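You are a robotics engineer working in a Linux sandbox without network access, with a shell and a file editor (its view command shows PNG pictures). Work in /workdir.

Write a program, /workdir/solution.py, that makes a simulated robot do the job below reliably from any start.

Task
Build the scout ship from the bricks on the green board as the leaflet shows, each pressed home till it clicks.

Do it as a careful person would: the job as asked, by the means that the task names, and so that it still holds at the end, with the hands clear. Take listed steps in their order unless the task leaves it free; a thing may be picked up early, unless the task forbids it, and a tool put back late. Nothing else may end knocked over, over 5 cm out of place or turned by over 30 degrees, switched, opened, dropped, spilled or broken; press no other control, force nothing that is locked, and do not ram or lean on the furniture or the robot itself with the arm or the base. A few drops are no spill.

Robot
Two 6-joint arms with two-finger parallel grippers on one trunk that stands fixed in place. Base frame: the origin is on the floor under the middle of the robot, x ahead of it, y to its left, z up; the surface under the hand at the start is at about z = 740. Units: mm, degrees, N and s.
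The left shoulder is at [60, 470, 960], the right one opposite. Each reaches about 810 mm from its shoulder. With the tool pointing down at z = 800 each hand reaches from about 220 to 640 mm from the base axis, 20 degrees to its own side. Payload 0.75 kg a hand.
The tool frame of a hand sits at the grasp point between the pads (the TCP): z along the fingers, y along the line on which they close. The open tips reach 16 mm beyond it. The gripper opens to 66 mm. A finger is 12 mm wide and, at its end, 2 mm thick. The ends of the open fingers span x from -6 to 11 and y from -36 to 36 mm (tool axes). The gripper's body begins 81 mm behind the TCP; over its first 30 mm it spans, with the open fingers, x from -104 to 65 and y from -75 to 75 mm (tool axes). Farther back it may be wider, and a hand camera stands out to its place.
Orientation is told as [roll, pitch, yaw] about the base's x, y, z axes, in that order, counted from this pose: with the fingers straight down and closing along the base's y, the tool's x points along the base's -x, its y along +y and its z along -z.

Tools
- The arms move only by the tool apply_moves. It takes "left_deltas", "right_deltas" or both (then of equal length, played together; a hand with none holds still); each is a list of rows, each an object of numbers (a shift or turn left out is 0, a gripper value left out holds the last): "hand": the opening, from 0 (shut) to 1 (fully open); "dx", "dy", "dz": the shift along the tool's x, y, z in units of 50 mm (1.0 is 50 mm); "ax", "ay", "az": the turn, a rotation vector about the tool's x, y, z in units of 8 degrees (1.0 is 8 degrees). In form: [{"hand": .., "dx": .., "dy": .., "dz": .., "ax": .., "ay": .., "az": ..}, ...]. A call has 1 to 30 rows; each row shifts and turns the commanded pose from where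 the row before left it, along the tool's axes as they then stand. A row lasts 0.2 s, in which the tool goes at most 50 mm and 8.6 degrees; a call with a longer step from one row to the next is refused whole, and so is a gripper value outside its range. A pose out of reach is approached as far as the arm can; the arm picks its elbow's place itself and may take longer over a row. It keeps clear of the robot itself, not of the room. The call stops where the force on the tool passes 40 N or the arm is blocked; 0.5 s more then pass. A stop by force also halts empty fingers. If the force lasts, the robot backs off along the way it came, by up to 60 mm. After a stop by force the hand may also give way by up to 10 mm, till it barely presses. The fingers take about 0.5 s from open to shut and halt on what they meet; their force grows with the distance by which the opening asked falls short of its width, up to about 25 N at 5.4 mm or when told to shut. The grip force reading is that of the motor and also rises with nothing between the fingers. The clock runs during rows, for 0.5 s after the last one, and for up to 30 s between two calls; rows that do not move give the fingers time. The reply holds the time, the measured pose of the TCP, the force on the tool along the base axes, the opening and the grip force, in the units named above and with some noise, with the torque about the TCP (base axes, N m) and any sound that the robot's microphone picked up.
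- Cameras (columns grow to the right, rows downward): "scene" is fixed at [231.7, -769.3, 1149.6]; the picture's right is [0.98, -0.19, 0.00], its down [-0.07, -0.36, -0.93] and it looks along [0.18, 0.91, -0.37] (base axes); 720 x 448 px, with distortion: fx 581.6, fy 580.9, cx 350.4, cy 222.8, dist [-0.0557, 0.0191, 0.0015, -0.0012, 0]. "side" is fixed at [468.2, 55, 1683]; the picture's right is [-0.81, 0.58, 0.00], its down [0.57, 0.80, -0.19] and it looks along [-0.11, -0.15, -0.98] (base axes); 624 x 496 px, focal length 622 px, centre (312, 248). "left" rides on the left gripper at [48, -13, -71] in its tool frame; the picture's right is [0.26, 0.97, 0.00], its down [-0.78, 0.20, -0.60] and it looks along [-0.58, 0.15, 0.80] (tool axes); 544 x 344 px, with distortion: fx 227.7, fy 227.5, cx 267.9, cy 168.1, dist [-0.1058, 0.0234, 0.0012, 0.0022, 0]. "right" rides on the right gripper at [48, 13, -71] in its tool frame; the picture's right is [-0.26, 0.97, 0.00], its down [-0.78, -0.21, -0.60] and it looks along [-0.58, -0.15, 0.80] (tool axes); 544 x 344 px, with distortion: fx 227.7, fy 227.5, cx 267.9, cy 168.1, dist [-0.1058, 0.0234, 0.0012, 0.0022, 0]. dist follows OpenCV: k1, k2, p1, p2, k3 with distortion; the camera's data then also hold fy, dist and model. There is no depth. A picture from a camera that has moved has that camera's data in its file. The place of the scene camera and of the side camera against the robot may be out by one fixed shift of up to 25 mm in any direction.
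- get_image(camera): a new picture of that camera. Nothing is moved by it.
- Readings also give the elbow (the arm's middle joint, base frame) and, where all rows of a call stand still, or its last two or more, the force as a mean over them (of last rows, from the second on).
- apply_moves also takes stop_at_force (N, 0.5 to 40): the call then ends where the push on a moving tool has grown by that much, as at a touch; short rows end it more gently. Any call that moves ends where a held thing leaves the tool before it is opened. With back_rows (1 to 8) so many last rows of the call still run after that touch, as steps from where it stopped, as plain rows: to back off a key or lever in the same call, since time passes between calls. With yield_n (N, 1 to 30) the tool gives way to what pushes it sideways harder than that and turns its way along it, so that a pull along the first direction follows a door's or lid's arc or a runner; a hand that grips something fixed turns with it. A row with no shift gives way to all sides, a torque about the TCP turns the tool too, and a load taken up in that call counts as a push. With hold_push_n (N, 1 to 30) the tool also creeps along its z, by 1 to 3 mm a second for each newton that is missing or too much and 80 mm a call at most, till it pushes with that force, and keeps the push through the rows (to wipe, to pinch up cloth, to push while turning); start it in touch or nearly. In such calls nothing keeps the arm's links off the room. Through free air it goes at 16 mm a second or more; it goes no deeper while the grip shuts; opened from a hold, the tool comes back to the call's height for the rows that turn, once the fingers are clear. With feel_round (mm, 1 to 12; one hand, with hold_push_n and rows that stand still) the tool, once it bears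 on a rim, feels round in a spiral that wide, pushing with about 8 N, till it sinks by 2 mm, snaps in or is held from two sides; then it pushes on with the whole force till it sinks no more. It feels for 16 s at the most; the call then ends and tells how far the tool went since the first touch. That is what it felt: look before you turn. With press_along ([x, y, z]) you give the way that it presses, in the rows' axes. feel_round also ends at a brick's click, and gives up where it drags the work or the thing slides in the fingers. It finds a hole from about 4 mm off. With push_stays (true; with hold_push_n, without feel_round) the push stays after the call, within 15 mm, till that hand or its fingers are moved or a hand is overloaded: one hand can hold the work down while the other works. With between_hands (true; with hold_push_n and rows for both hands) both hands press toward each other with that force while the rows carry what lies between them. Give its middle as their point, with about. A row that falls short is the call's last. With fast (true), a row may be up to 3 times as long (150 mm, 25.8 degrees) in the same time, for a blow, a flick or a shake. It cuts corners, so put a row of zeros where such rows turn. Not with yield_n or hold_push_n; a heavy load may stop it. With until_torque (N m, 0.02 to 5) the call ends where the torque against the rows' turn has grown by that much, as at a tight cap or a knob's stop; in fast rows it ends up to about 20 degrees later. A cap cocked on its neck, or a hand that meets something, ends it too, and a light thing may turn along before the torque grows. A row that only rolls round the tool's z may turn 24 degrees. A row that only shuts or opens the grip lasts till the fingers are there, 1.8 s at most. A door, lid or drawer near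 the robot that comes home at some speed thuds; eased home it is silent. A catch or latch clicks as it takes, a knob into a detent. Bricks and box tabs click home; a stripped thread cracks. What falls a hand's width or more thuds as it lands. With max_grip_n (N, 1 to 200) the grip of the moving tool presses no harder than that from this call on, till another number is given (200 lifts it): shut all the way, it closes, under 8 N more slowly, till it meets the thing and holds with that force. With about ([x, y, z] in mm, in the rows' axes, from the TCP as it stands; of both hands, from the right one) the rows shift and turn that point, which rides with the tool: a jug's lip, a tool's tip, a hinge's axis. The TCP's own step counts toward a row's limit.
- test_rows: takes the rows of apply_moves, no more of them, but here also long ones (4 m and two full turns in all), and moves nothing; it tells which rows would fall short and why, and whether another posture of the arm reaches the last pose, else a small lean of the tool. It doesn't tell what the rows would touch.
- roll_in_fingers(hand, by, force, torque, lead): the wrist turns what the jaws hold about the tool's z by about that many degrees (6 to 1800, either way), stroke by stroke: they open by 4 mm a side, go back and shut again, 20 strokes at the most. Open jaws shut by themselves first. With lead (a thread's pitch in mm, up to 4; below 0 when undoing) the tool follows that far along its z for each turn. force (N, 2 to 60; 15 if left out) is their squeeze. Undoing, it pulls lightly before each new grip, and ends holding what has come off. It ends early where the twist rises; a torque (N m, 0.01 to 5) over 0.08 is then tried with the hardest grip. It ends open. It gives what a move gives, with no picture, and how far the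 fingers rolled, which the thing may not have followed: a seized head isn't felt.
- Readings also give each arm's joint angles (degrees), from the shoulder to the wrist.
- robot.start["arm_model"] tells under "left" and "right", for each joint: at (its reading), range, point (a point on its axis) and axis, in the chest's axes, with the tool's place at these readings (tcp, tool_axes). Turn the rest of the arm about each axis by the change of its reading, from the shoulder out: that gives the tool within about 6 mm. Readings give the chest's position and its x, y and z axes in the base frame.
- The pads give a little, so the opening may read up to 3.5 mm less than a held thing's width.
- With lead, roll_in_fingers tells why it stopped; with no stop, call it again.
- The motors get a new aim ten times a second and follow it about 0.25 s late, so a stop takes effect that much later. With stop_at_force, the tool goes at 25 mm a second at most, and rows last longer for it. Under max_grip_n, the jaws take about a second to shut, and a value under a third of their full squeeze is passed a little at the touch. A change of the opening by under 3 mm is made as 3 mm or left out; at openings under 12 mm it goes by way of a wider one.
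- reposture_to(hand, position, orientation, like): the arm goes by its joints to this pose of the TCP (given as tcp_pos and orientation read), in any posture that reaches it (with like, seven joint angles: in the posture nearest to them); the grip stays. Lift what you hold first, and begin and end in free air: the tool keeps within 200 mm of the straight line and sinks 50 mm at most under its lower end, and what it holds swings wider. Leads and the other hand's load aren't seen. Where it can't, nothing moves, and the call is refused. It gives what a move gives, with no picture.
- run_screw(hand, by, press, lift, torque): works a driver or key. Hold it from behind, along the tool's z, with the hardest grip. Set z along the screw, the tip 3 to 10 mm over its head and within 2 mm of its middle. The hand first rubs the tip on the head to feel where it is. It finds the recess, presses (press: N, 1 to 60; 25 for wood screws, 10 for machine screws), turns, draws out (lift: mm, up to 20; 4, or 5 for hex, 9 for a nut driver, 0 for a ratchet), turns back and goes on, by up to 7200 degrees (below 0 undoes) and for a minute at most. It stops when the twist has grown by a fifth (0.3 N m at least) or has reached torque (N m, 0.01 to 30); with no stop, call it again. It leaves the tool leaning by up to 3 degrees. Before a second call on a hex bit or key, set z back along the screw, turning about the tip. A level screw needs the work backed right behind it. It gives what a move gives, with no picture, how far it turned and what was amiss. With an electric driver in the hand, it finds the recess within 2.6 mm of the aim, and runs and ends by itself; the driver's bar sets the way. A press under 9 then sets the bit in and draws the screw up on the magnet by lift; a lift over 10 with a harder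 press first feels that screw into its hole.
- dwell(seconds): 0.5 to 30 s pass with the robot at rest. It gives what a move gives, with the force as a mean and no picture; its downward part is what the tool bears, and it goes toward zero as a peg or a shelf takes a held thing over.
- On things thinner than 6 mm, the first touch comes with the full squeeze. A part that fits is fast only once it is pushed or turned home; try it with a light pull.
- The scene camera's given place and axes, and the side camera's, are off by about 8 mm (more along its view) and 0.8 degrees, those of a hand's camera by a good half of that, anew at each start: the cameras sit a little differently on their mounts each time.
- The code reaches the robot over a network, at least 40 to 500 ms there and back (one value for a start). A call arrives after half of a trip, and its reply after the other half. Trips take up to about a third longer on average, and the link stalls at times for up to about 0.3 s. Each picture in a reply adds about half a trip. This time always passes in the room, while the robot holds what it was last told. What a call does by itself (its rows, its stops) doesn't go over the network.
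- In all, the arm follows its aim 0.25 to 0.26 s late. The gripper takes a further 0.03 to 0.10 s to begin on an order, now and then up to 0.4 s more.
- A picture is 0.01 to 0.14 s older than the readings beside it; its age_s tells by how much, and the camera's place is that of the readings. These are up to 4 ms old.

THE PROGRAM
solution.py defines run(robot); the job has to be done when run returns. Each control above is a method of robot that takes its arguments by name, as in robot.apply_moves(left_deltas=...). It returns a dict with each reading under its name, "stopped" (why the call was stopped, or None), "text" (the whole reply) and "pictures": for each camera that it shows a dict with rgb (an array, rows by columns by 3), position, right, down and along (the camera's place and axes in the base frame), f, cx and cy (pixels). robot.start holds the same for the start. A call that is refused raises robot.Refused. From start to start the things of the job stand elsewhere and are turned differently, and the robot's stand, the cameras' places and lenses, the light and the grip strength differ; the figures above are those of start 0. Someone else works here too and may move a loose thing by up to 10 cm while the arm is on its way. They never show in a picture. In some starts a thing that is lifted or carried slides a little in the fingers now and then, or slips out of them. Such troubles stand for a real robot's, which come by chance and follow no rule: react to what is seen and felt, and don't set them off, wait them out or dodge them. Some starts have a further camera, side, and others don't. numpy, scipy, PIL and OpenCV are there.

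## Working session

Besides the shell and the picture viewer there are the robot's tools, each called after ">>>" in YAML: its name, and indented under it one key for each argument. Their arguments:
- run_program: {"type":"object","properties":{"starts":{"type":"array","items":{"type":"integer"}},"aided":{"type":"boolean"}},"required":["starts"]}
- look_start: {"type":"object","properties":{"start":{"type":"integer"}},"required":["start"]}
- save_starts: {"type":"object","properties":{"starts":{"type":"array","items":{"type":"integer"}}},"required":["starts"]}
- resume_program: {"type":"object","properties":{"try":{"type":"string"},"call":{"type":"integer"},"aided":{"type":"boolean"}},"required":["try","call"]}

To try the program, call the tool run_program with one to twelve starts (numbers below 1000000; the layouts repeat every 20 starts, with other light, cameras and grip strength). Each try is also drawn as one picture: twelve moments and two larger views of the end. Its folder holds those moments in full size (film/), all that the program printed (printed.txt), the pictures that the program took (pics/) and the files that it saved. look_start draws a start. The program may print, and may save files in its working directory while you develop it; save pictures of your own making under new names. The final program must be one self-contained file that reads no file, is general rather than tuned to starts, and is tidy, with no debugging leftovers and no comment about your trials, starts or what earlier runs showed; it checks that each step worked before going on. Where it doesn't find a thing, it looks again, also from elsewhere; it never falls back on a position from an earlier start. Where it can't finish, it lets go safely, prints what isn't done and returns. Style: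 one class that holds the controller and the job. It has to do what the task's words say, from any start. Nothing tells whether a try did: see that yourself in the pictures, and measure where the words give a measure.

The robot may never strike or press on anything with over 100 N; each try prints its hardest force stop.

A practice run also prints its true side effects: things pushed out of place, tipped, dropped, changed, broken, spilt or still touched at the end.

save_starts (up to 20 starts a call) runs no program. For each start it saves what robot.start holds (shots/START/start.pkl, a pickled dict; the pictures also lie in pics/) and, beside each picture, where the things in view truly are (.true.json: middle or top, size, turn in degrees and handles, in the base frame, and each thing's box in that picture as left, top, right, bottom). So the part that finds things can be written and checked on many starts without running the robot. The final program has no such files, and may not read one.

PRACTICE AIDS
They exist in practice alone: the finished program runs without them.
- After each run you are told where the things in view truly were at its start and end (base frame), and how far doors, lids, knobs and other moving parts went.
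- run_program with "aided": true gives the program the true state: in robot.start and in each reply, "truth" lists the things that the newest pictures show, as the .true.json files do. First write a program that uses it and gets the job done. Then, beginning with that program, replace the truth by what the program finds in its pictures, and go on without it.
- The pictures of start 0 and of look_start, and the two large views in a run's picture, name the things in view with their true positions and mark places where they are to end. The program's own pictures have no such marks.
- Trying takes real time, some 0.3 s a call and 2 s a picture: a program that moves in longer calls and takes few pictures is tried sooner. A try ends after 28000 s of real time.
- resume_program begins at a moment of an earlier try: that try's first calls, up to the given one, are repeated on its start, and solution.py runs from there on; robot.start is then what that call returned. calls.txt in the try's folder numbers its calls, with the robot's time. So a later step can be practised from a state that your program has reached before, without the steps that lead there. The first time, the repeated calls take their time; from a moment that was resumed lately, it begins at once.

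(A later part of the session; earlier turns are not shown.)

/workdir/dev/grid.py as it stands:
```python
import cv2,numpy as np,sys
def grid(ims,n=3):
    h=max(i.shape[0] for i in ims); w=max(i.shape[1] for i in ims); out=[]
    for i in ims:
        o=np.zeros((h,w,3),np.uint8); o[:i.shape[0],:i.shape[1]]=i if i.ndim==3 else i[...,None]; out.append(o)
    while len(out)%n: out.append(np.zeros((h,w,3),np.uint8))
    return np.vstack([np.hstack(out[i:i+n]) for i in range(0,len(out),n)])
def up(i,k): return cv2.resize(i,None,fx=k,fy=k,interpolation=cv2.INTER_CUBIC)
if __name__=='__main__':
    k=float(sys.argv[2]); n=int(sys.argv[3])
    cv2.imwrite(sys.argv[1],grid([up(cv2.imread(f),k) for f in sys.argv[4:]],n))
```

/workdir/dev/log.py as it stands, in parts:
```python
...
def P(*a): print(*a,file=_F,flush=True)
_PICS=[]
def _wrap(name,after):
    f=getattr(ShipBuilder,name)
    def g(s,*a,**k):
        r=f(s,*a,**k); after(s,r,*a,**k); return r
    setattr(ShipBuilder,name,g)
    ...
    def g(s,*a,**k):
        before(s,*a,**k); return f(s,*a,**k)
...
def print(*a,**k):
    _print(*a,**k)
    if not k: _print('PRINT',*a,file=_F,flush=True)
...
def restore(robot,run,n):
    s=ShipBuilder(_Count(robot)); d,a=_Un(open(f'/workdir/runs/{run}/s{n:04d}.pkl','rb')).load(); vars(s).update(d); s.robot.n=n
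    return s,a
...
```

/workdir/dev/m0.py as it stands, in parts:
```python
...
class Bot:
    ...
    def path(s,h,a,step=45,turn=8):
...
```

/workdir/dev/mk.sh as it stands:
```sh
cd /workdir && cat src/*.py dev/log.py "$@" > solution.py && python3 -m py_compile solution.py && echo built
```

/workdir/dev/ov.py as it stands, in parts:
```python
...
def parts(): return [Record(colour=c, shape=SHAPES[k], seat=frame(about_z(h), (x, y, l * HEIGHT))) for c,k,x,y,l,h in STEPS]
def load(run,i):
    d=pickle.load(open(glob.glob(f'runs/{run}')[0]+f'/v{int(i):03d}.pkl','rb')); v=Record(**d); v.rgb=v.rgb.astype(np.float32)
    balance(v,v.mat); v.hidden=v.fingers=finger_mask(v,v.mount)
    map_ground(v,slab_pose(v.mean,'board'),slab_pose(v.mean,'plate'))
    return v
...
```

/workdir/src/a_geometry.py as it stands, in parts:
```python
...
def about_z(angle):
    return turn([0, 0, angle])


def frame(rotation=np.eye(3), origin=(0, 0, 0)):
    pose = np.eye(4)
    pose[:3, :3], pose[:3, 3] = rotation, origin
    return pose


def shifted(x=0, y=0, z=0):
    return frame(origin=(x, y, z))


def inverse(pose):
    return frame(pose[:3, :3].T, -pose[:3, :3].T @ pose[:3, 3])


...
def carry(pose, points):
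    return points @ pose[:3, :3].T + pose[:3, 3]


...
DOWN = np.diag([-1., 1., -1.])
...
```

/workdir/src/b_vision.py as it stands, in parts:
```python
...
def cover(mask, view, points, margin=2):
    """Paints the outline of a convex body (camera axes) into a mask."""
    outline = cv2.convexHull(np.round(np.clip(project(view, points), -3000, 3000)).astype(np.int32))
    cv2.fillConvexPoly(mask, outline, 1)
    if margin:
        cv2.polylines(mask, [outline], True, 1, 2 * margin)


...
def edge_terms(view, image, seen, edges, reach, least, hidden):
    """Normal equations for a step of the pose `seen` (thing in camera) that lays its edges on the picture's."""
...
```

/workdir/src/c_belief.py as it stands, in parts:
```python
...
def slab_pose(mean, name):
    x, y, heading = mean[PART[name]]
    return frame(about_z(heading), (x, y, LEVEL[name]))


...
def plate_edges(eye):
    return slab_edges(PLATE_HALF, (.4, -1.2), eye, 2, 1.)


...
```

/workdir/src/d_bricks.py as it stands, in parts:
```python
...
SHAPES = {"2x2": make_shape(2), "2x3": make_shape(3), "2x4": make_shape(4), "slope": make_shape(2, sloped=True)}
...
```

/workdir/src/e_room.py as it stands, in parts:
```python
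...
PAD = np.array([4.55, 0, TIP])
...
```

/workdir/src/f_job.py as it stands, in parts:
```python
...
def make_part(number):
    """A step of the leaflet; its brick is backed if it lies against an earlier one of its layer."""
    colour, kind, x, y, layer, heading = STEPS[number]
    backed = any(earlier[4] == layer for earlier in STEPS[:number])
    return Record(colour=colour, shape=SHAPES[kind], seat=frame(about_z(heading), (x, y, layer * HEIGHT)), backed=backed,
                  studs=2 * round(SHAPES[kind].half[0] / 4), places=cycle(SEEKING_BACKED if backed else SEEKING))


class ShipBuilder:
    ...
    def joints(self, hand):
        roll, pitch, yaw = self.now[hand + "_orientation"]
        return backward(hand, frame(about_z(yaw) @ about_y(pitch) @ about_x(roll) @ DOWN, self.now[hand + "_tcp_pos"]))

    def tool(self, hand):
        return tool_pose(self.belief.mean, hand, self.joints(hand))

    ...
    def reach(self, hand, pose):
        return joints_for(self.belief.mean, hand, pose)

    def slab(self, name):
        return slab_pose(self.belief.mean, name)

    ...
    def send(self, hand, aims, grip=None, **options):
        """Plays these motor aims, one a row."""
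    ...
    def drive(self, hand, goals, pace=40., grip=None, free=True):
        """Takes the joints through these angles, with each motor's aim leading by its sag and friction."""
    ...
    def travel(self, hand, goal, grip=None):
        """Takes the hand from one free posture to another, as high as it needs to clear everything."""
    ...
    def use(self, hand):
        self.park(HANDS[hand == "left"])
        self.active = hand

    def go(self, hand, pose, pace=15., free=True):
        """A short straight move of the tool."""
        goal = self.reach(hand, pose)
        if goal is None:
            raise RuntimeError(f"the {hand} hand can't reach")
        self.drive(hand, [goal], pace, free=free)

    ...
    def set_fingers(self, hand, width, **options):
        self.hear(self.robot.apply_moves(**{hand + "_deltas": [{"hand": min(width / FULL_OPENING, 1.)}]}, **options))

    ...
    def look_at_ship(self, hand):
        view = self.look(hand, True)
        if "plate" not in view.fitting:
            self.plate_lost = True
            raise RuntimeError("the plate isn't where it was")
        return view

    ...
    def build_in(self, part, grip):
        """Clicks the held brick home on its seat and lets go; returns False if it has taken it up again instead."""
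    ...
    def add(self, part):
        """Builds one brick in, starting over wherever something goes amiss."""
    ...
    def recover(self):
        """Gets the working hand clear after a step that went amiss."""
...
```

```bash
cd /workdir && cat >> dev/log.py <<'E'
_M=open('m.txt','w')
def _m(s,tag,h,goal=None,extra=''):
    print_=_print; print_(tag,h[0],s.now['t'],*np.round(np.r_[s.aim[h],s.joints(h),np.zeros(6) if goal is None else goal,s.now[h+'_contact_force']],3),extra,file=_M,flush=True)
_wrap('send',lambda s,r,h,a,*x,**k:_m(s,'S',h,a[0],len(a)))
_wrap('drive',lambda s,r,h,g,pace=40.,grip=None,free=True:_m(s,'D' if free else 'C',h,g[-1],pace))
_wrap('set_fingers',lambda s,r,h,w,**k:_m(s,'F',h,None,w))
_wrap('picture',lambda s,r,h:_m(s,'V',h,None,0))
_wrap('anchor',lambda s,r,h:_m(s,'A',h,None,0))
def resume(robot,CASES,upto=8):
    t=robot.start['t']; run_,n=CASES[min(CASES,key=lambda k:abs(k-t))]
    s,a=restore(robot,run_,n); _PICS.extend([0]*300); s.part=a[0]
    try:
        if len(a)>1:
            try: any(s.build_in(*a) for _ in range(3))
            except s.troubles as e: print(e); s.recover()
        s.add(a[0])
        for k in range(len(s.built),upto): s.add(make_part(k))
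        print('done',len(s.built))
    except Exception: P(traceback.format_exc()); print('EXC')
E
grep -n "SNAP" runs/034_start51/o.txt | sed -n 10,20p; grep -n "^2[89][0-9] " runs/034_start51/calls.txt | head -20 | tr '\n' ';'
```

```text
290:  SNAP build_in 249
336:  SNAP add 280
348:  SNAP set_down 290
371:  SNAP build_in 324
375:  SNAP set_down 326
398:  SNAP build_in 358
402:  SNAP set_down 360
435:  SNAP build_in 400
476:  SNAP add 428
491:  SNAP build_in 445
550:  SNAP add 487
280:280 364.6 s get_image;281:281 368.5 s apply_moves;282:282 369.7 s apply_moves;283:283 369.8 s get_image;284:284 371.1 s apply_moves;285:285 372.1 s apply_moves;286:286 373.2 s apply_moves;287:287 374.8 s apply_moves;288:288 376.2 s apply_moves;289:289 377.4 s apply_moves;290:290 377.5 s get_image;291:291 380.4 s apply_moves;292:292 380.5 s get_image;293:293 382.0 s apply_moves;294:294 383.1 s apply_moves;295:295 384.1 s apply_moves;296:296 385.1 s apply_moves;297:297 386.6 s apply_moves;298:298 388.4 s apply_moves;299:299 388.6 s get_image;
```

```bash
cd /workdir && cat > dev/x7.py <<'E'
def run(robot):
    s,(part,)=restore(robot,'034_start51',280); _PICS.extend([0]*300); s.part=part
    try:
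        h='left'; s.use(h)
        q=np.array([-46.,43,73,1,61,130]); s.travel(h,q); s.drive(h,[q+[0,2,0,0,0,0]],5)
        def sweep(j,step,n):
            for sg in(-1,1,-1,1):
                out=[]
                for i in range(n):
                    b=s.joints(h); s.send(h,[s.aim[h]+sg*step*np.eye(6)[j]]); out.append(f"{(s.joints(h)-b)[j]:.2f}")
                P('J',j,sg*step,' '.join(out),'lag',(s.joints(h)-s.aim[h]))
        sweep(1,.2,14); sweep(2,.07,12); sweep(0,.05,12); sweep(4,.07,12); sweep(3,.07,10)
        for d in(.5,1,3):
          for rows in(1,4):
            for sg in(-1,1):
                b=s.joints(h); s.send(h,list(np.linspace(s.aim[h],s.aim[h]+sg*(1.8+d)*np.eye(6)[1],rows+1)[1:])); a=s.joints(h)
                s.send(h,[s.aim[h]]*3); a2=s.joints(h); s.set_fingers(h,20+10*sg,max_grip_n=4)
                P('R',sg*d,rows,a-b,'wait',a2-a,'fing',s.joints(h)-a2,'lag',(s.joints(h)-s.aim[h])[1])
        s.set_fingers(h,0,max_grip_n=200)
        top=s.slab('plate')@frame(DOWN@about_z(90),(-8,0,0)); top=top@shifted(*-PAD)
        s.travel(h,s.reach(h,shifted(z=40)@top)); s.look_at_ship(h)
        s.go(h,shifted(z=16)@top,5); s.go(h,shifted(z=3)@top,2,False)
        s.go(h,shifted(40,-75,3)@top,5,False); P(s.now[h+'_contact_force']); s.go(h,shifted(z=50)@s.tool(h),5,False)
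    except Exception: P(traceback.format_exc()); print('EXC')
E
sh dev/mk.sh dev/x7.py
```

```text
built
```

>>> resume_program:
  try: "034_start51"
  call: 280

```text
start 51: the program ran to its end; ended at 628 s after 283 calls; force stops 0; side effects: scout is still touched; picture: runs/035_start51/film.png
truly, at the start (base frame, mm): grey base plate middle [387.0, 13.0, 750.0], turned 178.0 degrees; white two-by-four brick middle [327.0, -167.0, 754.0], turned 73.0 degrees; yellow two-by-two brick middle [379.0, 164.0, 746.0], turned -8.0 degrees; orange two-by-two sloped brick middle [440.0, -143.0, 754.0], turned 78.0 degrees; blue two-by-two sloped brick middle [531.0, 67.0, 754.0], turned -60.0 degrees; blue two-by-two sloped brick middle [480.0, -137.0, 754.0], turned -118.0 degrees; white two-by-three brick middle [317.0, -50.0, 751.0], turned -55.0 degrees; black two-by-two sloped brick middle [458.0, -173.0, 754.0], turned -8.0 degrees; red two-by-two sloped brick middle [483.0, -94.0, 754.0], turned -162.0 degrees; purple two-by-two brick middle [356.0, 90.0, 754.0], turned -86.0 degrees; building board middle [430.0, -60.0, 744.0], turned -90.0 degrees
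truly, at the end (base frame, mm): grey base plate middle [386.0, 15.0, 750.0], turned 179.0 degrees; white two-by-four brick middle [370.0, 15.0, 757.0], turned 179.0 degrees; yellow two-by-two brick middle [394.0, 15.0, 757.0], turned 179.0 degrees; orange two-by-two sloped brick middle [410.0, 14.0, 757.0], turned -1.0 degrees; blue two-by-two sloped brick middle [369.0, -1.0, 757.0], turned -91.0 degrees; blue two-by-two sloped brick middle [370.0, 31.0, 757.0], turned 89.0 degrees; white two-by-three brick middle [317.0, -50.0, 751.0], turned -55.0 degrees; black two-by-two sloped brick middle [458.0, -173.0, 754.0], turned -8.0 degrees; red two-by-two sloped brick middle [483.0, -94.0, 754.0], turned -162.0 degrees; building board middle [430.0, -60.0, 744.0], turned -90.0 degrees; purple two-by-two brick middle [356.0, 91.0, 754.0], turned -86.0 degrees; scout ship leaflet middle [699.0, -146.0, 873.0], turned -99.0 degrees
EXC
```

```bash
cd /workdir && grep "^J\|^R\|Trace\|Error" runs/035_start51/o.txt | cut -c1-200
```

```text
J 1 -0.2 0.07 -0.00 0.00 -0.02 -0.08 0.10 -0.01 -0.08 -0.06 -0.15 -0.14 -0.10 -0.34 -0.07 lag [0.08 2.15 0.11 0.17 0.37 0.11]
J 1 0.2 -0.11 0.03 0.00 -0.04 0.00 0.04 -0.02 -0.03 0.06 0.07 0.35 0.01 0.14 0.06 lag [ 0.04 -0.1   0.58 -0.01 -0.38  0.13]
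J 1 -0.2 0.07 -0.04 0.02 -0.01 0.01 -0.01 0.02 -0.03 -0.06 0.01 -0.12 -0.26 -0.09 -0.47 lag [ 0.05  1.74  0.4   0.14 -0.15  0.19]
J 1 0.2 -0.04 -0.02 -0.03 0.04 -0.01 0.02 -0.02 0.06 0.27 0.25 -0.03 0.16 0.16 0.08 lag [ 0.02 -0.17  0.58  0.15 -0.29  0.04]
J 2 -0.07 0.06 -0.08 0.03 -0.17 -0.01 -0.45 -0.02 -0.05 -0.05 -0.03 -0.40 0.23 lag [ 0.02  0.54  0.47  0.07 -0.13  0.18]
J 2 0.07 0.00 0.12 -0.08 0.05 0.20 -0.02 0.00 0.07 0.05 0.10 0.08 -0.10 lag [ 0.02  0.6   0.11  0.06  0.39 -0.02]
J 2 -0.07 0.03 0.00 0.05 -0.03 -0.05 0.00 -0.20 -0.03 -0.06 -0.02 -0.00 -0.08 lag [0.05 0.66 0.55 0.27 0.17 0.11]
J 2 0.07 -0.05 0.00 0.10 0.05 0.01 0.05 0.18 -0.03 0.17 -0.03 0.12 0.36 lag [ 0.07  0.65  0.64  0.23 -0.18 -0.07]
J 0 -0.05 -0.01 0.01 -0.01 0.00 -0.01 -0.05 -0.01 -0.15 0.02 -0.06 -0.08 -0.06 lag [0.26 0.62 0.36 0.14 0.2  0.07]
J 0 0.05 -0.02 0.00 0.00 0.00 0.00 0.00 0.01 0.18 0.01 0.01 0.04 -0.00 lag [-0.11  0.65  0.79  0.07 -0.35  0.23]
J 0 -0.05 0.01 -0.03 0.01 -0.00 0.00 0.03 -0.01 -0.00 0.00 -0.09 0.00 -0.08 lag [0.33 0.67 0.28 0.04 0.43 0.2 ]
J 0 0.05 -0.01 0.02 0.00 0.00 -0.01 0.02 0.01 0.01 0.14 0.00 0.01 0.10 lag [ 0.02  0.72  0.21 -0.04  0.37  0.31]
J 4 -0.07 0.10 -0.33 0.00 -0.01 -0.40 0.09 0.00 0.00 0.00 0.01 -0.14 0.00 lag [ 0.01  0.82  0.03  0.12  0.53 -0.17]
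J 4 0.07 0.01 -0.14 -0.14 0.10 -0.04 0.00 0.08 -0.02 -0.09 0.13 0.08 -0.03 lag [ 0.07  0.79  0.3   0.02 -0.35  0.14]
J 4 -0.07 0.00 -0.03 0.00 0.12 -0.03 0.09 0.01 -0.20 -0.01 0.00 0.01 0.01 lag [0.1  0.82 0.22 0.27 0.48 0.04]
J 4 0.07 0.00 0.04 -0.11 0.00 -0.01 -0.01 0.09 0.00 0.00 -0.03 -0.04 0.08 lag [ 0.06  0.83  0.34  0.26 -0.33  0.01]
J 3 -0.07 0.00 0.00 0.00 -0.54 0.00 -0.00 -0.00 -0.07 0.00 0.01 lag [0.07 0.82 0.27 0.36 0.05 0.12]
J 3 0.07 0.00 0.00 0.00 0.00 0.00 0.00 -0.00 0.22 0.16 -0.00 lag [0.04 0.85 0.32 0.04 0.22 0.1 ]
J 3 -0.07 -0.00 -0.00 0.00 -0.00 -0.15 0.00 0.00 0.00 -0.64 -0.00 lag [ 0.06  0.8   0.45 -0.05 -0.06  0.11]
J 3 0.07 0.00 0.00 0.30 -0.00 -0.00 0.25 0.00 -0.00 0.00 0.09 lag [ 0.04  0.78  0.4  -0.12  0.19 -0.02]
R -0.5 1 [ 0.03 -1.07 -0.03 -0.06 -0.03  0.07] wait [-0.02 -0.12  0.04  0.09  0.02 -0.06] fing [-0.02 -0.21  0.29  0.17 -0.21 -0.  ] lag 1.6799122360827212
R 0.5 1 [ 0.03  0.83 -0.05  0.09  0.08  0.07] wait [ 0.03 -0.04  0.1  -0.07 -0.14  0.06] fing [ 0.    0.03 -0.05 -0.    0.03  0.  ] lag 0.1972304040740127
R -0.5 4 [-0.01 -0.5  -0.04  0.02  0.26  0.1 ] wait [ 0.    0.   -0.11 -0.    0.11  0.  ] fing [ 0.03 -0.27  0.02 -0.18 -0.4   0.02] lag 1.7321551260739128
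R 0.5 4 [-0.03  0.58  0.11  0.12 -0.11 -0.3 ] wait [ 0.02  0.06 -0.05 -0.09  0.06  0.06] fing [ 0.01  0.04  0.07 -0.01  0.03  0.02] lag 0.11297259363136192
R -1 1 [-0.02 -0.62 -0.55  0.16  0.26 -0.18] wait [-0.04 -0.04 -0.03  0.09  0.01 -0.08] fing [-0.03 -0.05 -0.25 -0.    0.3  -0.02] lag 2.209789130698205
R 1 1 [-0.05  1.28  0.01 -0.1  -0.16 -0.03] wait [ 0.    0.03 -0.05 -0.    0.03  0.  ] fing [-0.   -0.02  0.05  0.   -0.04 -0.  ] lag 0.697695567612918
R -1 4 [ 0.03 -1.47  0.11  0.04  0.01  0.15] wait [-0.02 -0.2   0.27  0.03 -0.35 -0.03] fing [-0.   -0.08  0.1  -0.02  0.11  0.21] lag 1.7512320369299132
R 1 4 [ 0.    1.2   0.22 -0.03 -0.07 -0.12] wait [-0.01  0.02 -0.02  0.    0.   -0.01] fing [ 0.01  0.02 -0.02 -0.    0.    0.01] lag 0.20072678201788818
R -3 1 [ 0.13 -3.46 -0.07 -0.21  0.11  0.34] wait [ 0.03 -0.03 -0.01 -0.    0.04  0.03] fing [ 0.02 -0.09  0.05  0.26 -0.01 -0.3 ] lag 1.429746526533684
R 3 1 [ 0.01  3.36 -0.12 -0.13  0.15  0.17] wait [ 0.01  0.01  0.03  0.   -0.04  0.01] fing [-0.    0.3  -0.16  0.05  0.22 -0.03] lag 0.29801918509179615
R -3 4 [-0.02 -3.21  0.11  0.03 -0.23  0.06] wait [-0.01 -0.03 -0.05 -0.    0.08 -0.01] fing [ 0.   -0.32  0.2   0.05 -0.3  -0.11] lag 1.5401845040227116
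R 3 4 [-0.01  3.24 -0.04 -0.19 -0.02 -0.03] wait [-0.01  0.17 -0.05 -0.01  0.02 -0.01] fing [-0.    0.19 -0.07  0.05  0.24 -0.03] lag 0.332146157474007
Traceback (most recent call last):
RuntimeError: the left hand can't reach
```

```bash
cd /workdir && cat > dev/x7.py <<'E'
def run(robot):
    s,(part,)=restore(robot,'034_start51',280); _PICS.extend([0]*300); s.part=part
    try:
        h='left'; s.use(h)
        q=np.array([-46.,43,73,1,61,130]); s.travel(h,q); T0=s.tool(h); rng=np.random.default_rng(0)
        def err(G): return (carry(s.tool(h),PAD)-carry(G,PAD))
        def relax(): s.send(h,[s.joints(h)-s.sag[h]])
        for mode in 'AB':
          E=[]
          for i in range(10):
            G=shifted(*rng.uniform(-15,15,2),0)@T0
            s.go(h,shifted(z=17)@G,7); s.go(h,shifted(z=12)@G,5); s.go(h,shifted(z=3.5)@G,4); e0=err(G); s.go(h,G,3); e1=err(G)
            if mode=='B': relax()
            e2=err(G); s.set_fingers(h,15,max_grip_n=4); e3=err(G); s.set_fingers(h,30); e4=err(G)
            E.append(np.r_[e0[2]-3.5,e1,e2-e1,e3-e2,e4-e3]); P(mode,E[-1])
          P(mode,'mean',np.mean(E,0)); P(mode,'std ',np.std(E,0))
        s.set_fingers(h,0,max_grip_n=200)
        top=s.slab('plate')@shifted(-8,0,0); top=frame(about_z(30)@DOWN,top[:3,3])@shifted(*-PAD)
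        h='right'; s.use(h); s.set_fingers(h,0)
        s.travel(h,s.reach(h,shifted(z=40)@top)); s.look_at_ship(h)
        s.go(h,shifted(z=16)@top,5); s.go(h,shifted(z=0)@top,2,False)
        s.go(h,shifted(20,-85,0)@top,5,False); P(s.now[h+'_contact_force']); s.go(h,shifted(z=50)@s.tool(h),5,False)
    except Exception: P(traceback.format_exc()); print('EXC')
E
sh dev/mk.sh dev/x7.py
```

```text
built
```

>>> resume_program:
  try: "034_start51"
  call: 280

```text
start 51: the program ran to its end; ended at 545 s after 140 calls; force stops 0; side effects: none; picture: runs/036_start51/film.png
truly, at the start (base frame, mm): grey base plate middle [387.0, 13.0, 750.0], turned 178.0 degrees; white two-by-four brick middle [327.0, -167.0, 754.0], turned 73.0 degrees; yellow two-by-two brick middle [379.0, 164.0, 746.0], turned -8.0 degrees; orange two-by-two sloped brick middle [440.0, -143.0, 754.0], turned 78.0 degrees; blue two-by-two sloped brick middle [531.0, 67.0, 754.0], turned -60.0 degrees; blue two-by-two sloped brick middle [480.0, -137.0, 754.0], turned -118.0 degrees; white two-by-three brick middle [317.0, -50.0, 751.0], turned -55.0 degrees; black two-by-two sloped brick middle [458.0, -173.0, 754.0], turned -8.0 degrees; red two-by-two sloped brick middle [483.0, -94.0, 754.0], turned -162.0 degrees; purple two-by-two brick middle [356.0, 90.0, 754.0], turned -86.0 degrees; building board middle [430.0, -60.0, 744.0], turned -90.0 degrees
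truly, at the end (base frame, mm): grey base plate middle [401.0, -53.0, 750.0], turned 180.0 degrees; white two-by-four brick middle [385.0, -53.0, 757.0], turned 180.0 degrees; yellow two-by-two brick middle [409.0, -53.0, 757.0], turned 180.0 degrees; orange two-by-two sloped brick middle [425.0, -54.0, 757.0], turned 0.0 degrees; blue two-by-two sloped brick middle [385.0, -69.0, 757.0], turned -90.0 degrees; blue two-by-two sloped brick middle [385.0, -37.0, 757.0], turned 90.0 degrees; white two-by-three brick middle [317.0, -50.0, 751.0], turned -55.0 degrees; black two-by-two sloped brick middle [458.0, -173.0, 754.0], turned -9.0 degrees; red two-by-two sloped brick middle [483.0, -94.0, 754.0], turned -162.0 degrees; building board middle [430.0, -60.0, 744.0], turned -90.0 degrees; purple two-by-two brick middle [356.0, 91.0, 754.0], turned -86.0 degrees; scout ship leaflet middle [699.0, -146.0, 873.0], turned -99.0 degrees
```

```bash
cd /workdir && grep "^A\|^B\|Trace\|Error" runs/036_start51/o.txt | cut -c1-200
```

```text
A [ 0.06 -0.07 -0.35 -0.97  0.    0.    0.    0.64 -0.14 -0.58 -0.1   0.1  -0.2 ]
A [ 0.32 -0.41 -0.28  0.8   0.    0.    0.    0.02  1.81 -2.85  0.   -0.   -0.1 ]
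A [ 0.    0.51  0.27 -1.49  0.    0.    0.   -0.92  0.42 -1.92 -0.1  -0.   -0.2 ]
A [-0.91  0.43  1.15 -0.53  0.    0.    0.    0.21  0.54 -2.02  0.   -0.   -0.1 ]
A [ 0.08 -0.53 -0.2  -0.56  0.    0.    0.   -0.69  0.72 -2.22 -0.1  -0.   -0.1 ]
A [-0.7  -1.22  1.26 -0.24  0.    0.    0.   -0.29 -0.14 -1.22  0.1  -0.1  -0.1 ]
A [-0.3  -0.24  0.5  -2.02  0.    0.    0.   -0.68  0.6  -1.81  0.   -0.   -0.1 ]
A [ 1.81  1.22 -0.78  1.01  0.    0.    0.   -1.89  0.73 -2.46 -0.1  -0.   -0.2 ]
A [-0.35 -0.79 -1.24  0.47  0.    0.    0.   -1.25  1.1  -3.09  0.1   0.    0.  ]
A [-1.24  0.5  -0.1  -0.91  0.    0.    0.    0.24 -0.11 -0.18 -0.01  0.03 -0.01]
A mean [-0.12 -0.06  0.02 -0.44  0.    0.    0.   -0.46  0.55 -1.83 -0.02  0.   -0.11]
A std  [0.79 0.69 0.75 0.93 0.   0.   0.   0.73 0.58 0.89 0.07 0.05 0.07]
B [ 0.39 -0.23  0.72 -1.54  0.   -0.11 -0.2  -0.2  -0.1   0.1   0.1   0.09  0.1 ]
B [-1.09 -0.97 -0.64 -0.21 -0.2  -0.2  -0.1   0.2   0.01  0.2  -0.09 -0.33  0.11]
B [-0.25 -0.42 -0.59 -1.39 -0.67  0.86 -0.75  0.57 -0.56  0.24 -0.56  0.42  0.57]
B [ 1.98 -0.02 -0.75  1.64 -0.42  0.   -0.51  0.52 -0.01  0.21 -0.75 -0.11  0.18]
B [ 0.34 -0.53  0.51 -1.01 -0.29 -0.42 -0.09 -0.15  0.35  0.17 -0.55 -0.    0.09]
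B [-1.56  0.35  0.66 -1.37 -0.53  0.31 -0.42  0.54 -0.32  0.02 -0.2  -0.21  0.1 ]
B [-0.6  -0.73  0.81 -1.13  0.52 -0.62  1.12  0.43  0.2   0.21 -0.13 -0.21  0.09]
B [ 1.14  0.81 -0.3   0.63 -0.85  0.52 -1.03  0.44 -0.63 -0.07  0.01  0.83  0.08]
B [-0.96  0.39 -0.9   0.49 -0.23 -0.31 -0.11 -0.1  -0.   -0.   -0.31  0.17  0.2 ]
B [ 1.5  -0.38 -1.33  0.1  -0.92  0.29 -0.61 -1.38  1.13 -1.45  0.42  0.32  0.2 ]
B mean [ 0.09 -0.17 -0.18 -0.38 -0.36  0.03 -0.27  0.09  0.01 -0.04 -0.21  0.1   0.17]
B std  [1.12 0.52 0.74 1.02 0.41 0.43 0.55 0.57 0.47 0.48 0.33 0.33 0.14]
```

```bash
cd /workdir && sed -n 111,355p src/d_bricks.py; sed -n 38,62p src/b_vision.py
```

```text
                  weight=np.r_[np.where(outline[keep], 1., .3), np.full(proud.sum(), .3)])


def patches(shape, eye, lines):
    """For sight lines: a number for each evenly lit part of the brick that they meet, -1 where they miss it."""
    face, points = cast(shape, eye, lines)
    part = face.copy()
    hollow = (face == 0) & (box_distance(points, shape.half - WALL) < 0)
    tube = np.linalg.norm(points[:, None, :2] - shape.tubes, axis=-1).min(1)
    part[hollow & (np.abs(tube - 2.83) > .45)] = HOLLOW
    studded, on_top = through_studs(shape, eye, lines)
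    studded &= (face < 0) | (eye[2] > HEIGHT)
    part[studded] = np.where(on_top[studded], STUD_TOP, STUD_SIDE)
    return part


def make_sighting(view, colour, centre, radius):
    """The part of a picture round a point of the table, made ready for fitting a brick of this colour."""
    point = carry(inverse(view.pose), centre)
    pixel, size = project(view, point), view.focal[0] * radius / max(point[2], 40)
    low = np.clip(pixel - size, 0, view.rgb.shape[1::-1]).astype(int)
    high = np.clip(pixel + size + 1, 0, view.rgb.shape[1::-1]).astype(int)
    pixels = np.stack(np.meshgrid(*map(np.arange, low, high)), -1).reshape(-1, 2)
    proof = evidence(view, colour, view.hidden)
    smooth = cv2.GaussianBlur(view.rgb, (0, 0), .5)
    at = pixels[:, 1], pixels[:, 0]
    return Record(view=view, camera=view.pose, evidence=proof, smooth=smooth, pixels=pixels, votes=proof[at],
                  lines=sight_lines(view, pixels.astype(float)) if len(pixels) else np.zeros((0, 3)),
                  tones=np.log(smooth[at] + 25), free=view.hidden[at] < .5, middle=pixel,
                  scale=view.focal[0] / max(point[2], 40))


def blob_pixel(sighting):
    """The middle of the largest and most central patch of the wanted colour, or None."""
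    mask = np.zeros(sighting.evidence.shape, np.uint8)
    mask[sighting.pixels[:, 1], sighting.pixels[:, 0]] = sighting.votes > .3
    _, _, stats, middles = cv2.connectedComponentsWithStats(cv2.morphologyEx(mask, cv2.MORPH_OPEN, np.ones((3, 3))))
    areas = stats[1:, cv2.CC_STAT_AREA] / sighting.scale ** 2
    if not (areas > 40).any():
        return None
    away = np.linalg.norm(middles[1:] - sighting.middle, axis=1) / sighting.scale
    return middles[1 + np.argmax(areas * (areas > 40) / (100 + away ** 2))]


def attitudes(shape, flat):
    """Rotations that cover the ways a brick can rest on level ground, or else all the ways it can lean."""
    if flat:
        ups = shape.rests
    else:
        rings = ((18, 8), (36, 12), (54, 16), (72, 16), (108, 16), (126, 16), (144, 12), (162, 8))
        ups = [about_z(360 * i / count) @ about_y(tilt)[:, 2] for tilt, count in rings
               for i in range(count // len(shape.alike))]
    leans = [Rotation.align_vectors(UP, up)[0].as_matrix() for up in ups]
    return np.array([about_z(heading) @ lean for lean in leans for heading in range(0, 360, 10 if flat else 15)])


def rough_poses(shape, sightings, centre, turns, count):
    """The likeliest unlike poses, out of these rotations, of a brick whose middle lies near `centre`."""
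    score, pad = np.zeros(len(turns)), 110
    for sighting in sightings:
        view, to_camera = sighting.view, inverse(sighting.camera)
        middle = carry(to_camera, centre)
        flatten = (project(view, middle + to_camera[:3, :3].T) - project(view, middle)).T @ turns
        pixels, steps = (np.einsum("hij,kj->hki", flatten, v) for v in (shape.points - MIDDLE, shape.spans))
        facing = ((sighting.camera[:3, 3] - centre) @ turns @ shape.normals.T > shape.offsets - shape.normals @ MIDDLE)
        facing = facing[:, shape.faces]
        outline = facing[..., 0] != facing[..., 1]
        normals = steps[..., ::-1] * [1, -1]
        normals *= np.sign((normals * pixels).sum(-1, keepdims=True))
        area = normals[..., 0] * outline
        swept = (normals * pixels).sum(-1, keepdims=True) * outline[..., None]
        pixels = pixels - (pixels * swept).sum(1, keepdims=True) / swept.sum(1, keepdims=True) / 1.5
        blob = blob_pixel(sighting)
        origin, size = tuple(map(float, project(view, middle) if blob is None else blob)), (2 * pad + 1,) * 2
        summed = cv2.getRectSubPix(sighting.evidence, size, origin).cumsum(1)
        summed -= summed[:, [pad]]
        ridges, slot = ridge_maps(cv2.getRectSubPix(sighting.smooth, size, origin), 6), ridge_slots(normals)
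        length = np.linalg.norm(steps, axis=-1) * np.where(outline, 1, .5) * facing.any(-1)
        x, y = np.moveaxis(np.clip(np.round(pixels).astype(int), 12 - pad, pad - 12) + pad, -1, 0)
        slides = np.round(np.array([-1.6, -.8, 0, .8, 1.6]) * sighting.scale).astype(int)
        score += np.max([(summed[y + j, x + i] * area + 3 * (ridges[slot, y + j, x + i] - .3) * length).sum(1)
                         for i, j in product(slides, slides)], 0) / sighting.scale ** 2
    poses = []
    for best in np.argsort(-score):
        pose = frame(turns[best], centre - turns[best] @ MIDDLE)
        if all(turn_between(shape, pose, other) > 28 for other in poses):
            poses.append(pose)
        if len(poses) == count:
            break
    return poses


def turn_between(shape, first, second):
    traces = [np.trace((first[:3, :3] @ about_z(angle)).T @ second[:3, :3]) for angle in shape.alike]
    return np.degrees(np.arccos(np.clip((max(traces) - 1) / 2, -1, 1)))


def brick_terms(shape, sighting, seen, reach):
    """Edge terms of a brick: from afar by its colour's outline, from near by all its edges."""
    close = reach <= 2
    edges = brick_edges(shape, inverse(seen)[:3, 3], close)
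    image, least = (sighting.smooth, 9) if close else (sighting.evidence, .3)
    return edge_terms(sighting.view, image, seen, edges, reach, least, sighting.view.hidden)


def refine(shape, sightings, pose, prior=None, reaches=(7, 5, 4, 3, 2, 2, 1.5)):
    """The brick's pose that best fits the pictures, each trusted to a fraction of a mm and the last most.

    A prior is a pose and a matrix that weighs the step to it.
    """
    for reach in reaches:
        matrix, vector = np.diag(np.repeat([3., 12.], 3) ** -2.), np.zeros(6)
        for sighting in sightings:
            terms = brick_terms(shape, sighting, inverse(sighting.camera) @ pose, reach)
            doubt = np.diag(np.repeat([.05 if sighting is sightings[-1] else .3, .2], 3) ** 2)
            soften = np.linalg.inv(np.eye(6) + terms.matrix @ doubt)
            matrix, vector = matrix + soften @ terms.matrix, vector + soften @ terms.vector
        if prior is not None:
            matrix, vector = matrix + prior[1], vector + prior[1] @ step_between(pose, prior[0])
        pose = pose @ moved(np.linalg.solve(matrix, vector))
    return pose


def likeness(shape, sighting, seen):
    """How well a brick at this pose explains a picture, in square mm of its outline."""
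    eye = inverse(seen)[:3, 3]
    part = patches(shape, eye, sighting.lines @ seen[:3, :3])
    score, typical = np.where(part == HOLLOW, np.maximum(sighting.votes, .5), sighting.votes)[part >= 0].sum(), {}
    for number in np.unique(part[(part >= 0) & sighting.free]):
        tones = sighting.tones[(part == number) & sighting.free]
        typical[number] = np.median(tones, 0)
        uneven = np.square(tones - typical[number]).mean(1)
        score -= .7 * (uneven / (uneven + (.25 if number in (HOLLOW, STUD_SIDE) else .1) ** 2)).sum()
        score -= .15 * len(tones) * (number in (HOLLOW, STUD_SIDE))
    if HOLLOW in typical and 0 in typical:
        score += (part == HOLLOW).sum() * np.clip((typical[0].max() - typical[HOLLOW].max() - .25) / .3, -.8, .2)
    edges = brick_edges(shape, eye, True)
    pixels, normals = edge_pixels(sighting.view, seen, edges)
    offsets, strength = strongest_step(sighting.smooth, pixels, normals, 1.5)
    support = strength / (strength + 12) * np.exp(-offsets ** 2) - .3
    support *= edges.weight * (sample(sighting.view.hidden, pixels[None], 1)[0] < .5)
    return score / sighting.scale ** 2 + 3 * support.sum()


def colour_areas(fit, sightings):
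    """How much of each colour the pictures show within a fitted brick's outline."""
    areas = dict.fromkeys(KINDS, 0)
    for sighting in sightings:
        seen = inverse(sighting.camera) @ fit.pose
        face = cast(fit.shape, inverse(seen)[:3, 3], sighting.lines @ seen[:3, :3])[0]
        columns, rows = sighting.pixels[(face >= 0) & sighting.free].T
        for colour in KINDS:
            areas[colour] += (colour_score(sighting.view, colour)[rows, columns] > .3).sum()
    return areas


def resting(shape, pose, level):
    """The pose lowered onto level ground, with a weight that leaves it free only to slide and turn there."""
    pose = shifted(z=level - carry(pose, shape.hull)[:, 2].min()) @ pose
    up = np.outer(pose[2, :3], pose[2, :3])
    weight = np.zeros((6, 6))
    weight[:3, :3], weight[3:, 3:] = up / .4 ** 2, (np.eye(3) - up) / .3 ** 2
    return pose, weight


def fit_brick(shape, sightings, centre, levels, may_lean):
    """Poses that a brick near `centre` may have, flat on one of the levels or leaning, with their scores."""
    def starts(flat, count):
        poses = rough_poses(shape, sightings, centre, attitudes(shape, flat), count)
        return poses if shape.sloped else poses + [pose @ frame(about_x(180), 2 * MIDDLE) for pose in poses]

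    def rated(pose, cost, flat):
        score = np.mean([likeness(shape, sighting, inverse(sighting.camera) @ pose) for sighting in sightings])
        return Record(shape=shape, pose=pose, score=score - cost, flat=flat)

    fits = []
    for pose, level in product(starts(True, 8), levels):
        prior = resting(shape, pose, level)
        fits.append(rated(refine(shape, sightings, prior[0], prior), 0, True))
    for pose in starts(False, 8 if may_lean else 3):
        pose = refine(shape, sightings, pose)
        sunk = max(min(levels) - 1.5 - carry(pose, shape.hull)[:, 2].min(), 0)
        if min(angle_between(pose[2, :3], about_z(angle) @ up) for up in shape.rests for angle in shape.alike) > 6:
            fits.append(rated(pose, (8 if may_lean else 30) + 6 * sunk, False))
    return fits


def crossing(sightings, level):
    """The point that the colour blobs of the pictures show, near this height; None if there is no blob."""
    matrix, vector, count = np.diag([1e-6, 1e-6, .02]), np.array([0, 0, .02 * level]), 0
    for sighting in sightings:
        pixel = blob_pixel(sighting)
        if pixel is not None:
            line = sighting.camera[:3, :3] @ sight_lines(sighting.view, pixel)
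            across = np.eye(3) - np.outer(line, line)
            matrix, vector, count = matrix + across, vector + across @ sighting.camera[:3, 3], count + 1
    return np.linalg.solve(matrix, vector) if count else None


def colour_blobs(view, colour):
    """Points just above the board where a picture shows a crisp, brick-sized patch of this colour."""
    mask, square = ((colour_score(view, colour) > .3) & (view.hidden < .5)).astype(np.uint8), np.ones((3, 3))
    count, labels, stats, middles = cv2.connectedComponentsWithStats(cv2.morphologyEx(mask, cv2.MORPH_OPEN, square))
    centres = []
    for number in range(1, count):
        *_, width, height, area = stats[number]
        line = sight_lines(view, middles[number])
        sight = view.pose[:3, :3] @ line
        distance = (BOARD_TOP + 4 - view.pose[2, 3]) / min(sight[2], -.35)
        size = area * (distance * line[2] / view.focal[0]) ** 2 * line[2]
        least, most = (110, 950) if colour == "white" else (70, 520)
        if sight[2] < -.35 and least < size < most and max(width, height) ** 2 < 5 * area:
            border = cv2.morphologyEx((labels == number).astype(np.uint8), cv2.MORPH_GRADIENT, square) > view.hidden
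            if colour not in COLOURLESS or np.median(view.ridges[:, border].max(0)) > .55:
                centres.append(view.pose[:3, 3] + distance * sight)
    return centres


def in_plain_view(view, point, within):
    """Whether a brick at this point would show whole in a picture, and near enough."""
    points = carry(inverse(view.pose), point + 12 * np.vstack([np.eye(3), -np.eye(3), np.zeros(3)]))
    return (points[:, 2].min() > .6 * np.linalg.norm(points[-1]) and np.linalg.norm(points[-1]) < within
            and sample(view.hidden, project(view, points)[None], 1).max() < .1)


def squared(pose, closing):
    """A brick's pose in the tool frame once the fingers have centred it and lined up this axis of it."""
    axes = Rotation.align_vectors([0, 1, 0], pose[:3, :3] @ closing)[0].as_matrix() @ pose[:3, :3]
    return frame(axes, carry(pose, MIDDLE) * [1, 0, 1] - axes @ MIDDLE)


def unblocked(points, eye, parts):
    """Whether each point can be seen from `eye` past these parts of the ship."""
    free = np.ones(len(points), bool)
    for part in parts:
        near, far = carry(inverse(part.seat), eye), carry(inverse(part.seat), points)
        face, entry = cast(Record(normals=part.shape.normals, offsets=part.shape.offsets - .2), near, unit(far - near))
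        free &= (face < 0) | (np.linalg.norm(entry - near, axis=1) > np.linalg.norm(far - near, axis=1))
    return free


def joined(*pieces):
    return Record(**{name: np.concatenate([vars(piece)[name] for piece in pieces]) for name in vars(pieces[0])})


def mat_colour(rgb):
    """Colour of the greenest large patch of a picture, and the share of the picture that it covers."""
    smooth = cv2.blur(rgb, (5, 5))[::2, ::2].reshape(-1, 3)
    lit = smooth[smooth[:, 1] > 45]
    if len(lit) < 500:
        return MAT_COLOUR * 128, 0.
    green = np.log(lit + 5) @ [-.75, 1, -.25]
    patch = green > np.percentile(green, 96) - .1
    return np.median(lit[patch], 0), patch.sum() / len(smooth) * (np.median(green[patch]) > .08)


def balance(view, mat):
    """Adds maps of redness, blueness, brightness and greenness, freed of the camera's colour cast."""
    level = np.log(cv2.GaussianBlur(view.rgb, (0, 0), .6) * (MAT_COLOUR / mat).astype(np.float32) + .05)
    view.red, view.blue = level[..., 0] - level[..., 1], level[..., 2] - level[..., 1]
    view.green = -.75 * view.red - .25 * view.blue
    view.bright = level.max(-1)
    view.glaring = (view.rgb[..., 0] > 245) & (view.rgb[..., 2] < 225)
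    view.tones = 100 * np.log(cv2.GaussianBlur(view.rgb, (0, 0), .5) + 25)
    view.ridges = ridge_maps(view.tones, 5)
    on_mat = (np.abs(view.green - .27) < .06) & (np.abs(view.blue + .13) < .1)
    if on_mat.sum() > 2000:
        view.bright -= np.median(view.bright[on_mat])
```

```bash
cd /workdir && sed -n 89,127p src/b_vision.py && cat > /tmp/pe.py <<'E'
import sys; sys.path.insert(0,'dev')
from ov import *
for run in sorted(glob.glob('runs/034_*'))+['runs/026_start22','runs/026_start29','runs/026_start36']:
    R=[]
    for f in sorted(glob.glob(run+'/v*.pkl'))[8::5]:
        v=load(run[5:],f[-7:-4]); C=inverse(v.pose)@slab_pose(v.mean,'plate'); m=v.hidden.copy()
        if v.held: cover(m,v,carry(inverse(v.mount)@v.held[2],SHAPES[v.held[1]].hull),5)
        for p in parts()[:v.built]:
            q=carry(C@p.seat,p.shape.hull)
            if q[:,2].min()>20: cover(m,v,q,4)
        e=plate_edges(inverse(C)[:3,3]); a=edge_terms(v,-v.green,C,e,2,.07,m); b=edge_terms(v,-np.maximum(v.green,v.red-v.blue-.05),C,e,2,.07,m)
        if a.free>40:
            s=lambda t:np.linalg.solve(t.matrix[np.ix_([0,1,5],[0,1,5])]+np.eye(3),t.vector[[0,1,5]])
            R.append([a.hits/a.free,b.hits/a.free,*np.abs(s(a)-s(b))])
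    R=np.array(R); print(run[5:],len(R),R.mean(0),R[:,:2].min(0),R[:,2:].max(0))
E
python3 /tmp/pe.py
```

```text
def edge_pixels(view, seen, edges):
    """Pixels of edge samples and their normals, which point away from the body."""
    pixels = project(view, carry(seen, edges.points))
    along = unit(project(view, carry(seen, edges.points + .2 * edges.along)) - pixels)
    normals = along[:, ::-1] * [1, -1]
    outward = project(view, carry(seen, edges.points + .2 * edges.outward)) - pixels
    return pixels, normals * np.where((outward * normals).sum(1) < 0, -1, 1)[:, None]


def strongest_step(image, pixels, normals, reach):
    """Offset and size of the best edge along each normal: a fall of a plain map, any change of a colour one."""
    offsets = np.arange(-reach - 1.5, reach + 1.51, .5)
    across = normals[:, None, None, ::-1] * [1, -1] * np.array([-1., 0., 1.])[:, None]
    profile = sample(image, pixels[:, None, None] + offsets[:, None, None] * normals[:, None, None] + across).mean(2)
    fall = profile[:, :-4] - profile[:, 4:]
    if fall.ndim == 3:
        fall = np.linalg.norm(fall, axis=-1)
    best, rows = fall[:, 1:-1].argmax(1) + 1, np.arange(len(fall))
    before, peak, after = fall[rows, best - 1], fall[rows, best], fall[rows, best + 1]
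    fine = np.clip((before - after) / np.minimum(before - 2 * peak + after, -1e-6), -1, 1) / 4
    return offsets[best + 2] + fine, peak * (peak >= np.maximum(before, after))


def edge_terms(view, image, seen, edges, reach, least, hidden):
    """Normal equations for a step of the pose `seen` (thing in camera) that lays its edges on the picture's."""
    pixels, normals = edge_pixels(view, seen, edges)
    offsets, strength = strongest_step(image, pixels, normals, reach)
    free = sample(hidden, np.stack([pixels, pixels + (offsets + 2)[:, None] * normals,
                                    pixels + (offsets - 2)[:, None] * normals]), 1).max(0) < .1
    free &= edges.weight > 0
    nudges = np.concatenate([np.broadcast_to(np.eye(3)[:, None], (3, len(pixels), 3)),
                             np.radians(np.cross(np.eye(3)[:, None], edges.points))])
    slopes = ((project(view, carry(seen, edges.points + .01 * nudges)) - pixels) * normals).sum(-1).T / .01
    found = free & (strength > least)
    weights = found * edges.weight / (1 + (offsets / (.4 * reach)) ** 2) ** 2
    return Record(matrix=slopes.T @ (slopes * weights[:, None]), vector=slopes.T @ (weights * offsets),
                  free=free.sum(), hits=(found & (np.abs(offsets) < 1)).sum())


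034_start40 11 [0.91 0.95 0.01 0.02 0.04] [0.76 0.7 ] [0.08 0.11 0.21]
034_start41 13 [1. 1. 0. 0. 0.] [0.96 0.96] [0.01 0.   0.  ]
034_start42 11 [0.96 0.96 0.   0.   0.  ] [0.7 0.7] [0.03 0.01 0.02]
034_start44 14 [1. 1. 0. 0. 0.] [0.95 0.95] [0. 0. 0.]
034_start45 19 [1. 1. 0. 0. 0.] [1. 1.] [0. 0. 0.]
034_start49 13 [0.81 0.97 0.07 0.01 0.05] [0.48 0.75] [0.63 0.05 0.35]
034_start51 15 [0.96 0.98 0.01 0.   0.01] [0.62 0.87] [0.11 0.03 0.08]
034_start52 12 [0.99 0.99 0.   0.   0.  ] [0.93 0.93] [0. 0. 0.]
034_start53 11 [1. 1. 0. 0. 0.] [0.96 0.96] [0. 0. 0.]
034_start55 22 [0.71 0.93 0.03 0.03 0.05] [0. 0.] [0.11 0.15 0.17]
034_start58 14 [0.92 0.97 0.01 0.01 0.01] [0.53 0.76] [0.05 0.08 0.15]
034_start59 13 [0.96 0.96 0.01 0.   0.  ] [0.54 0.54] [0.04 0.02 0.02]
026_start22 20 [0.34 0.34 0.03 0.07 0.03] [0. 0.] [0.57 0.42 0.15]
026_start29 17 [0.11 0.13 0.   0.01 0.01] [0. 0.] [0.04 0.09 0.09]
026_start36 140 [1. 1. 0. 0. 0.] [0.88 0.88] [0. 0. 0.]
```

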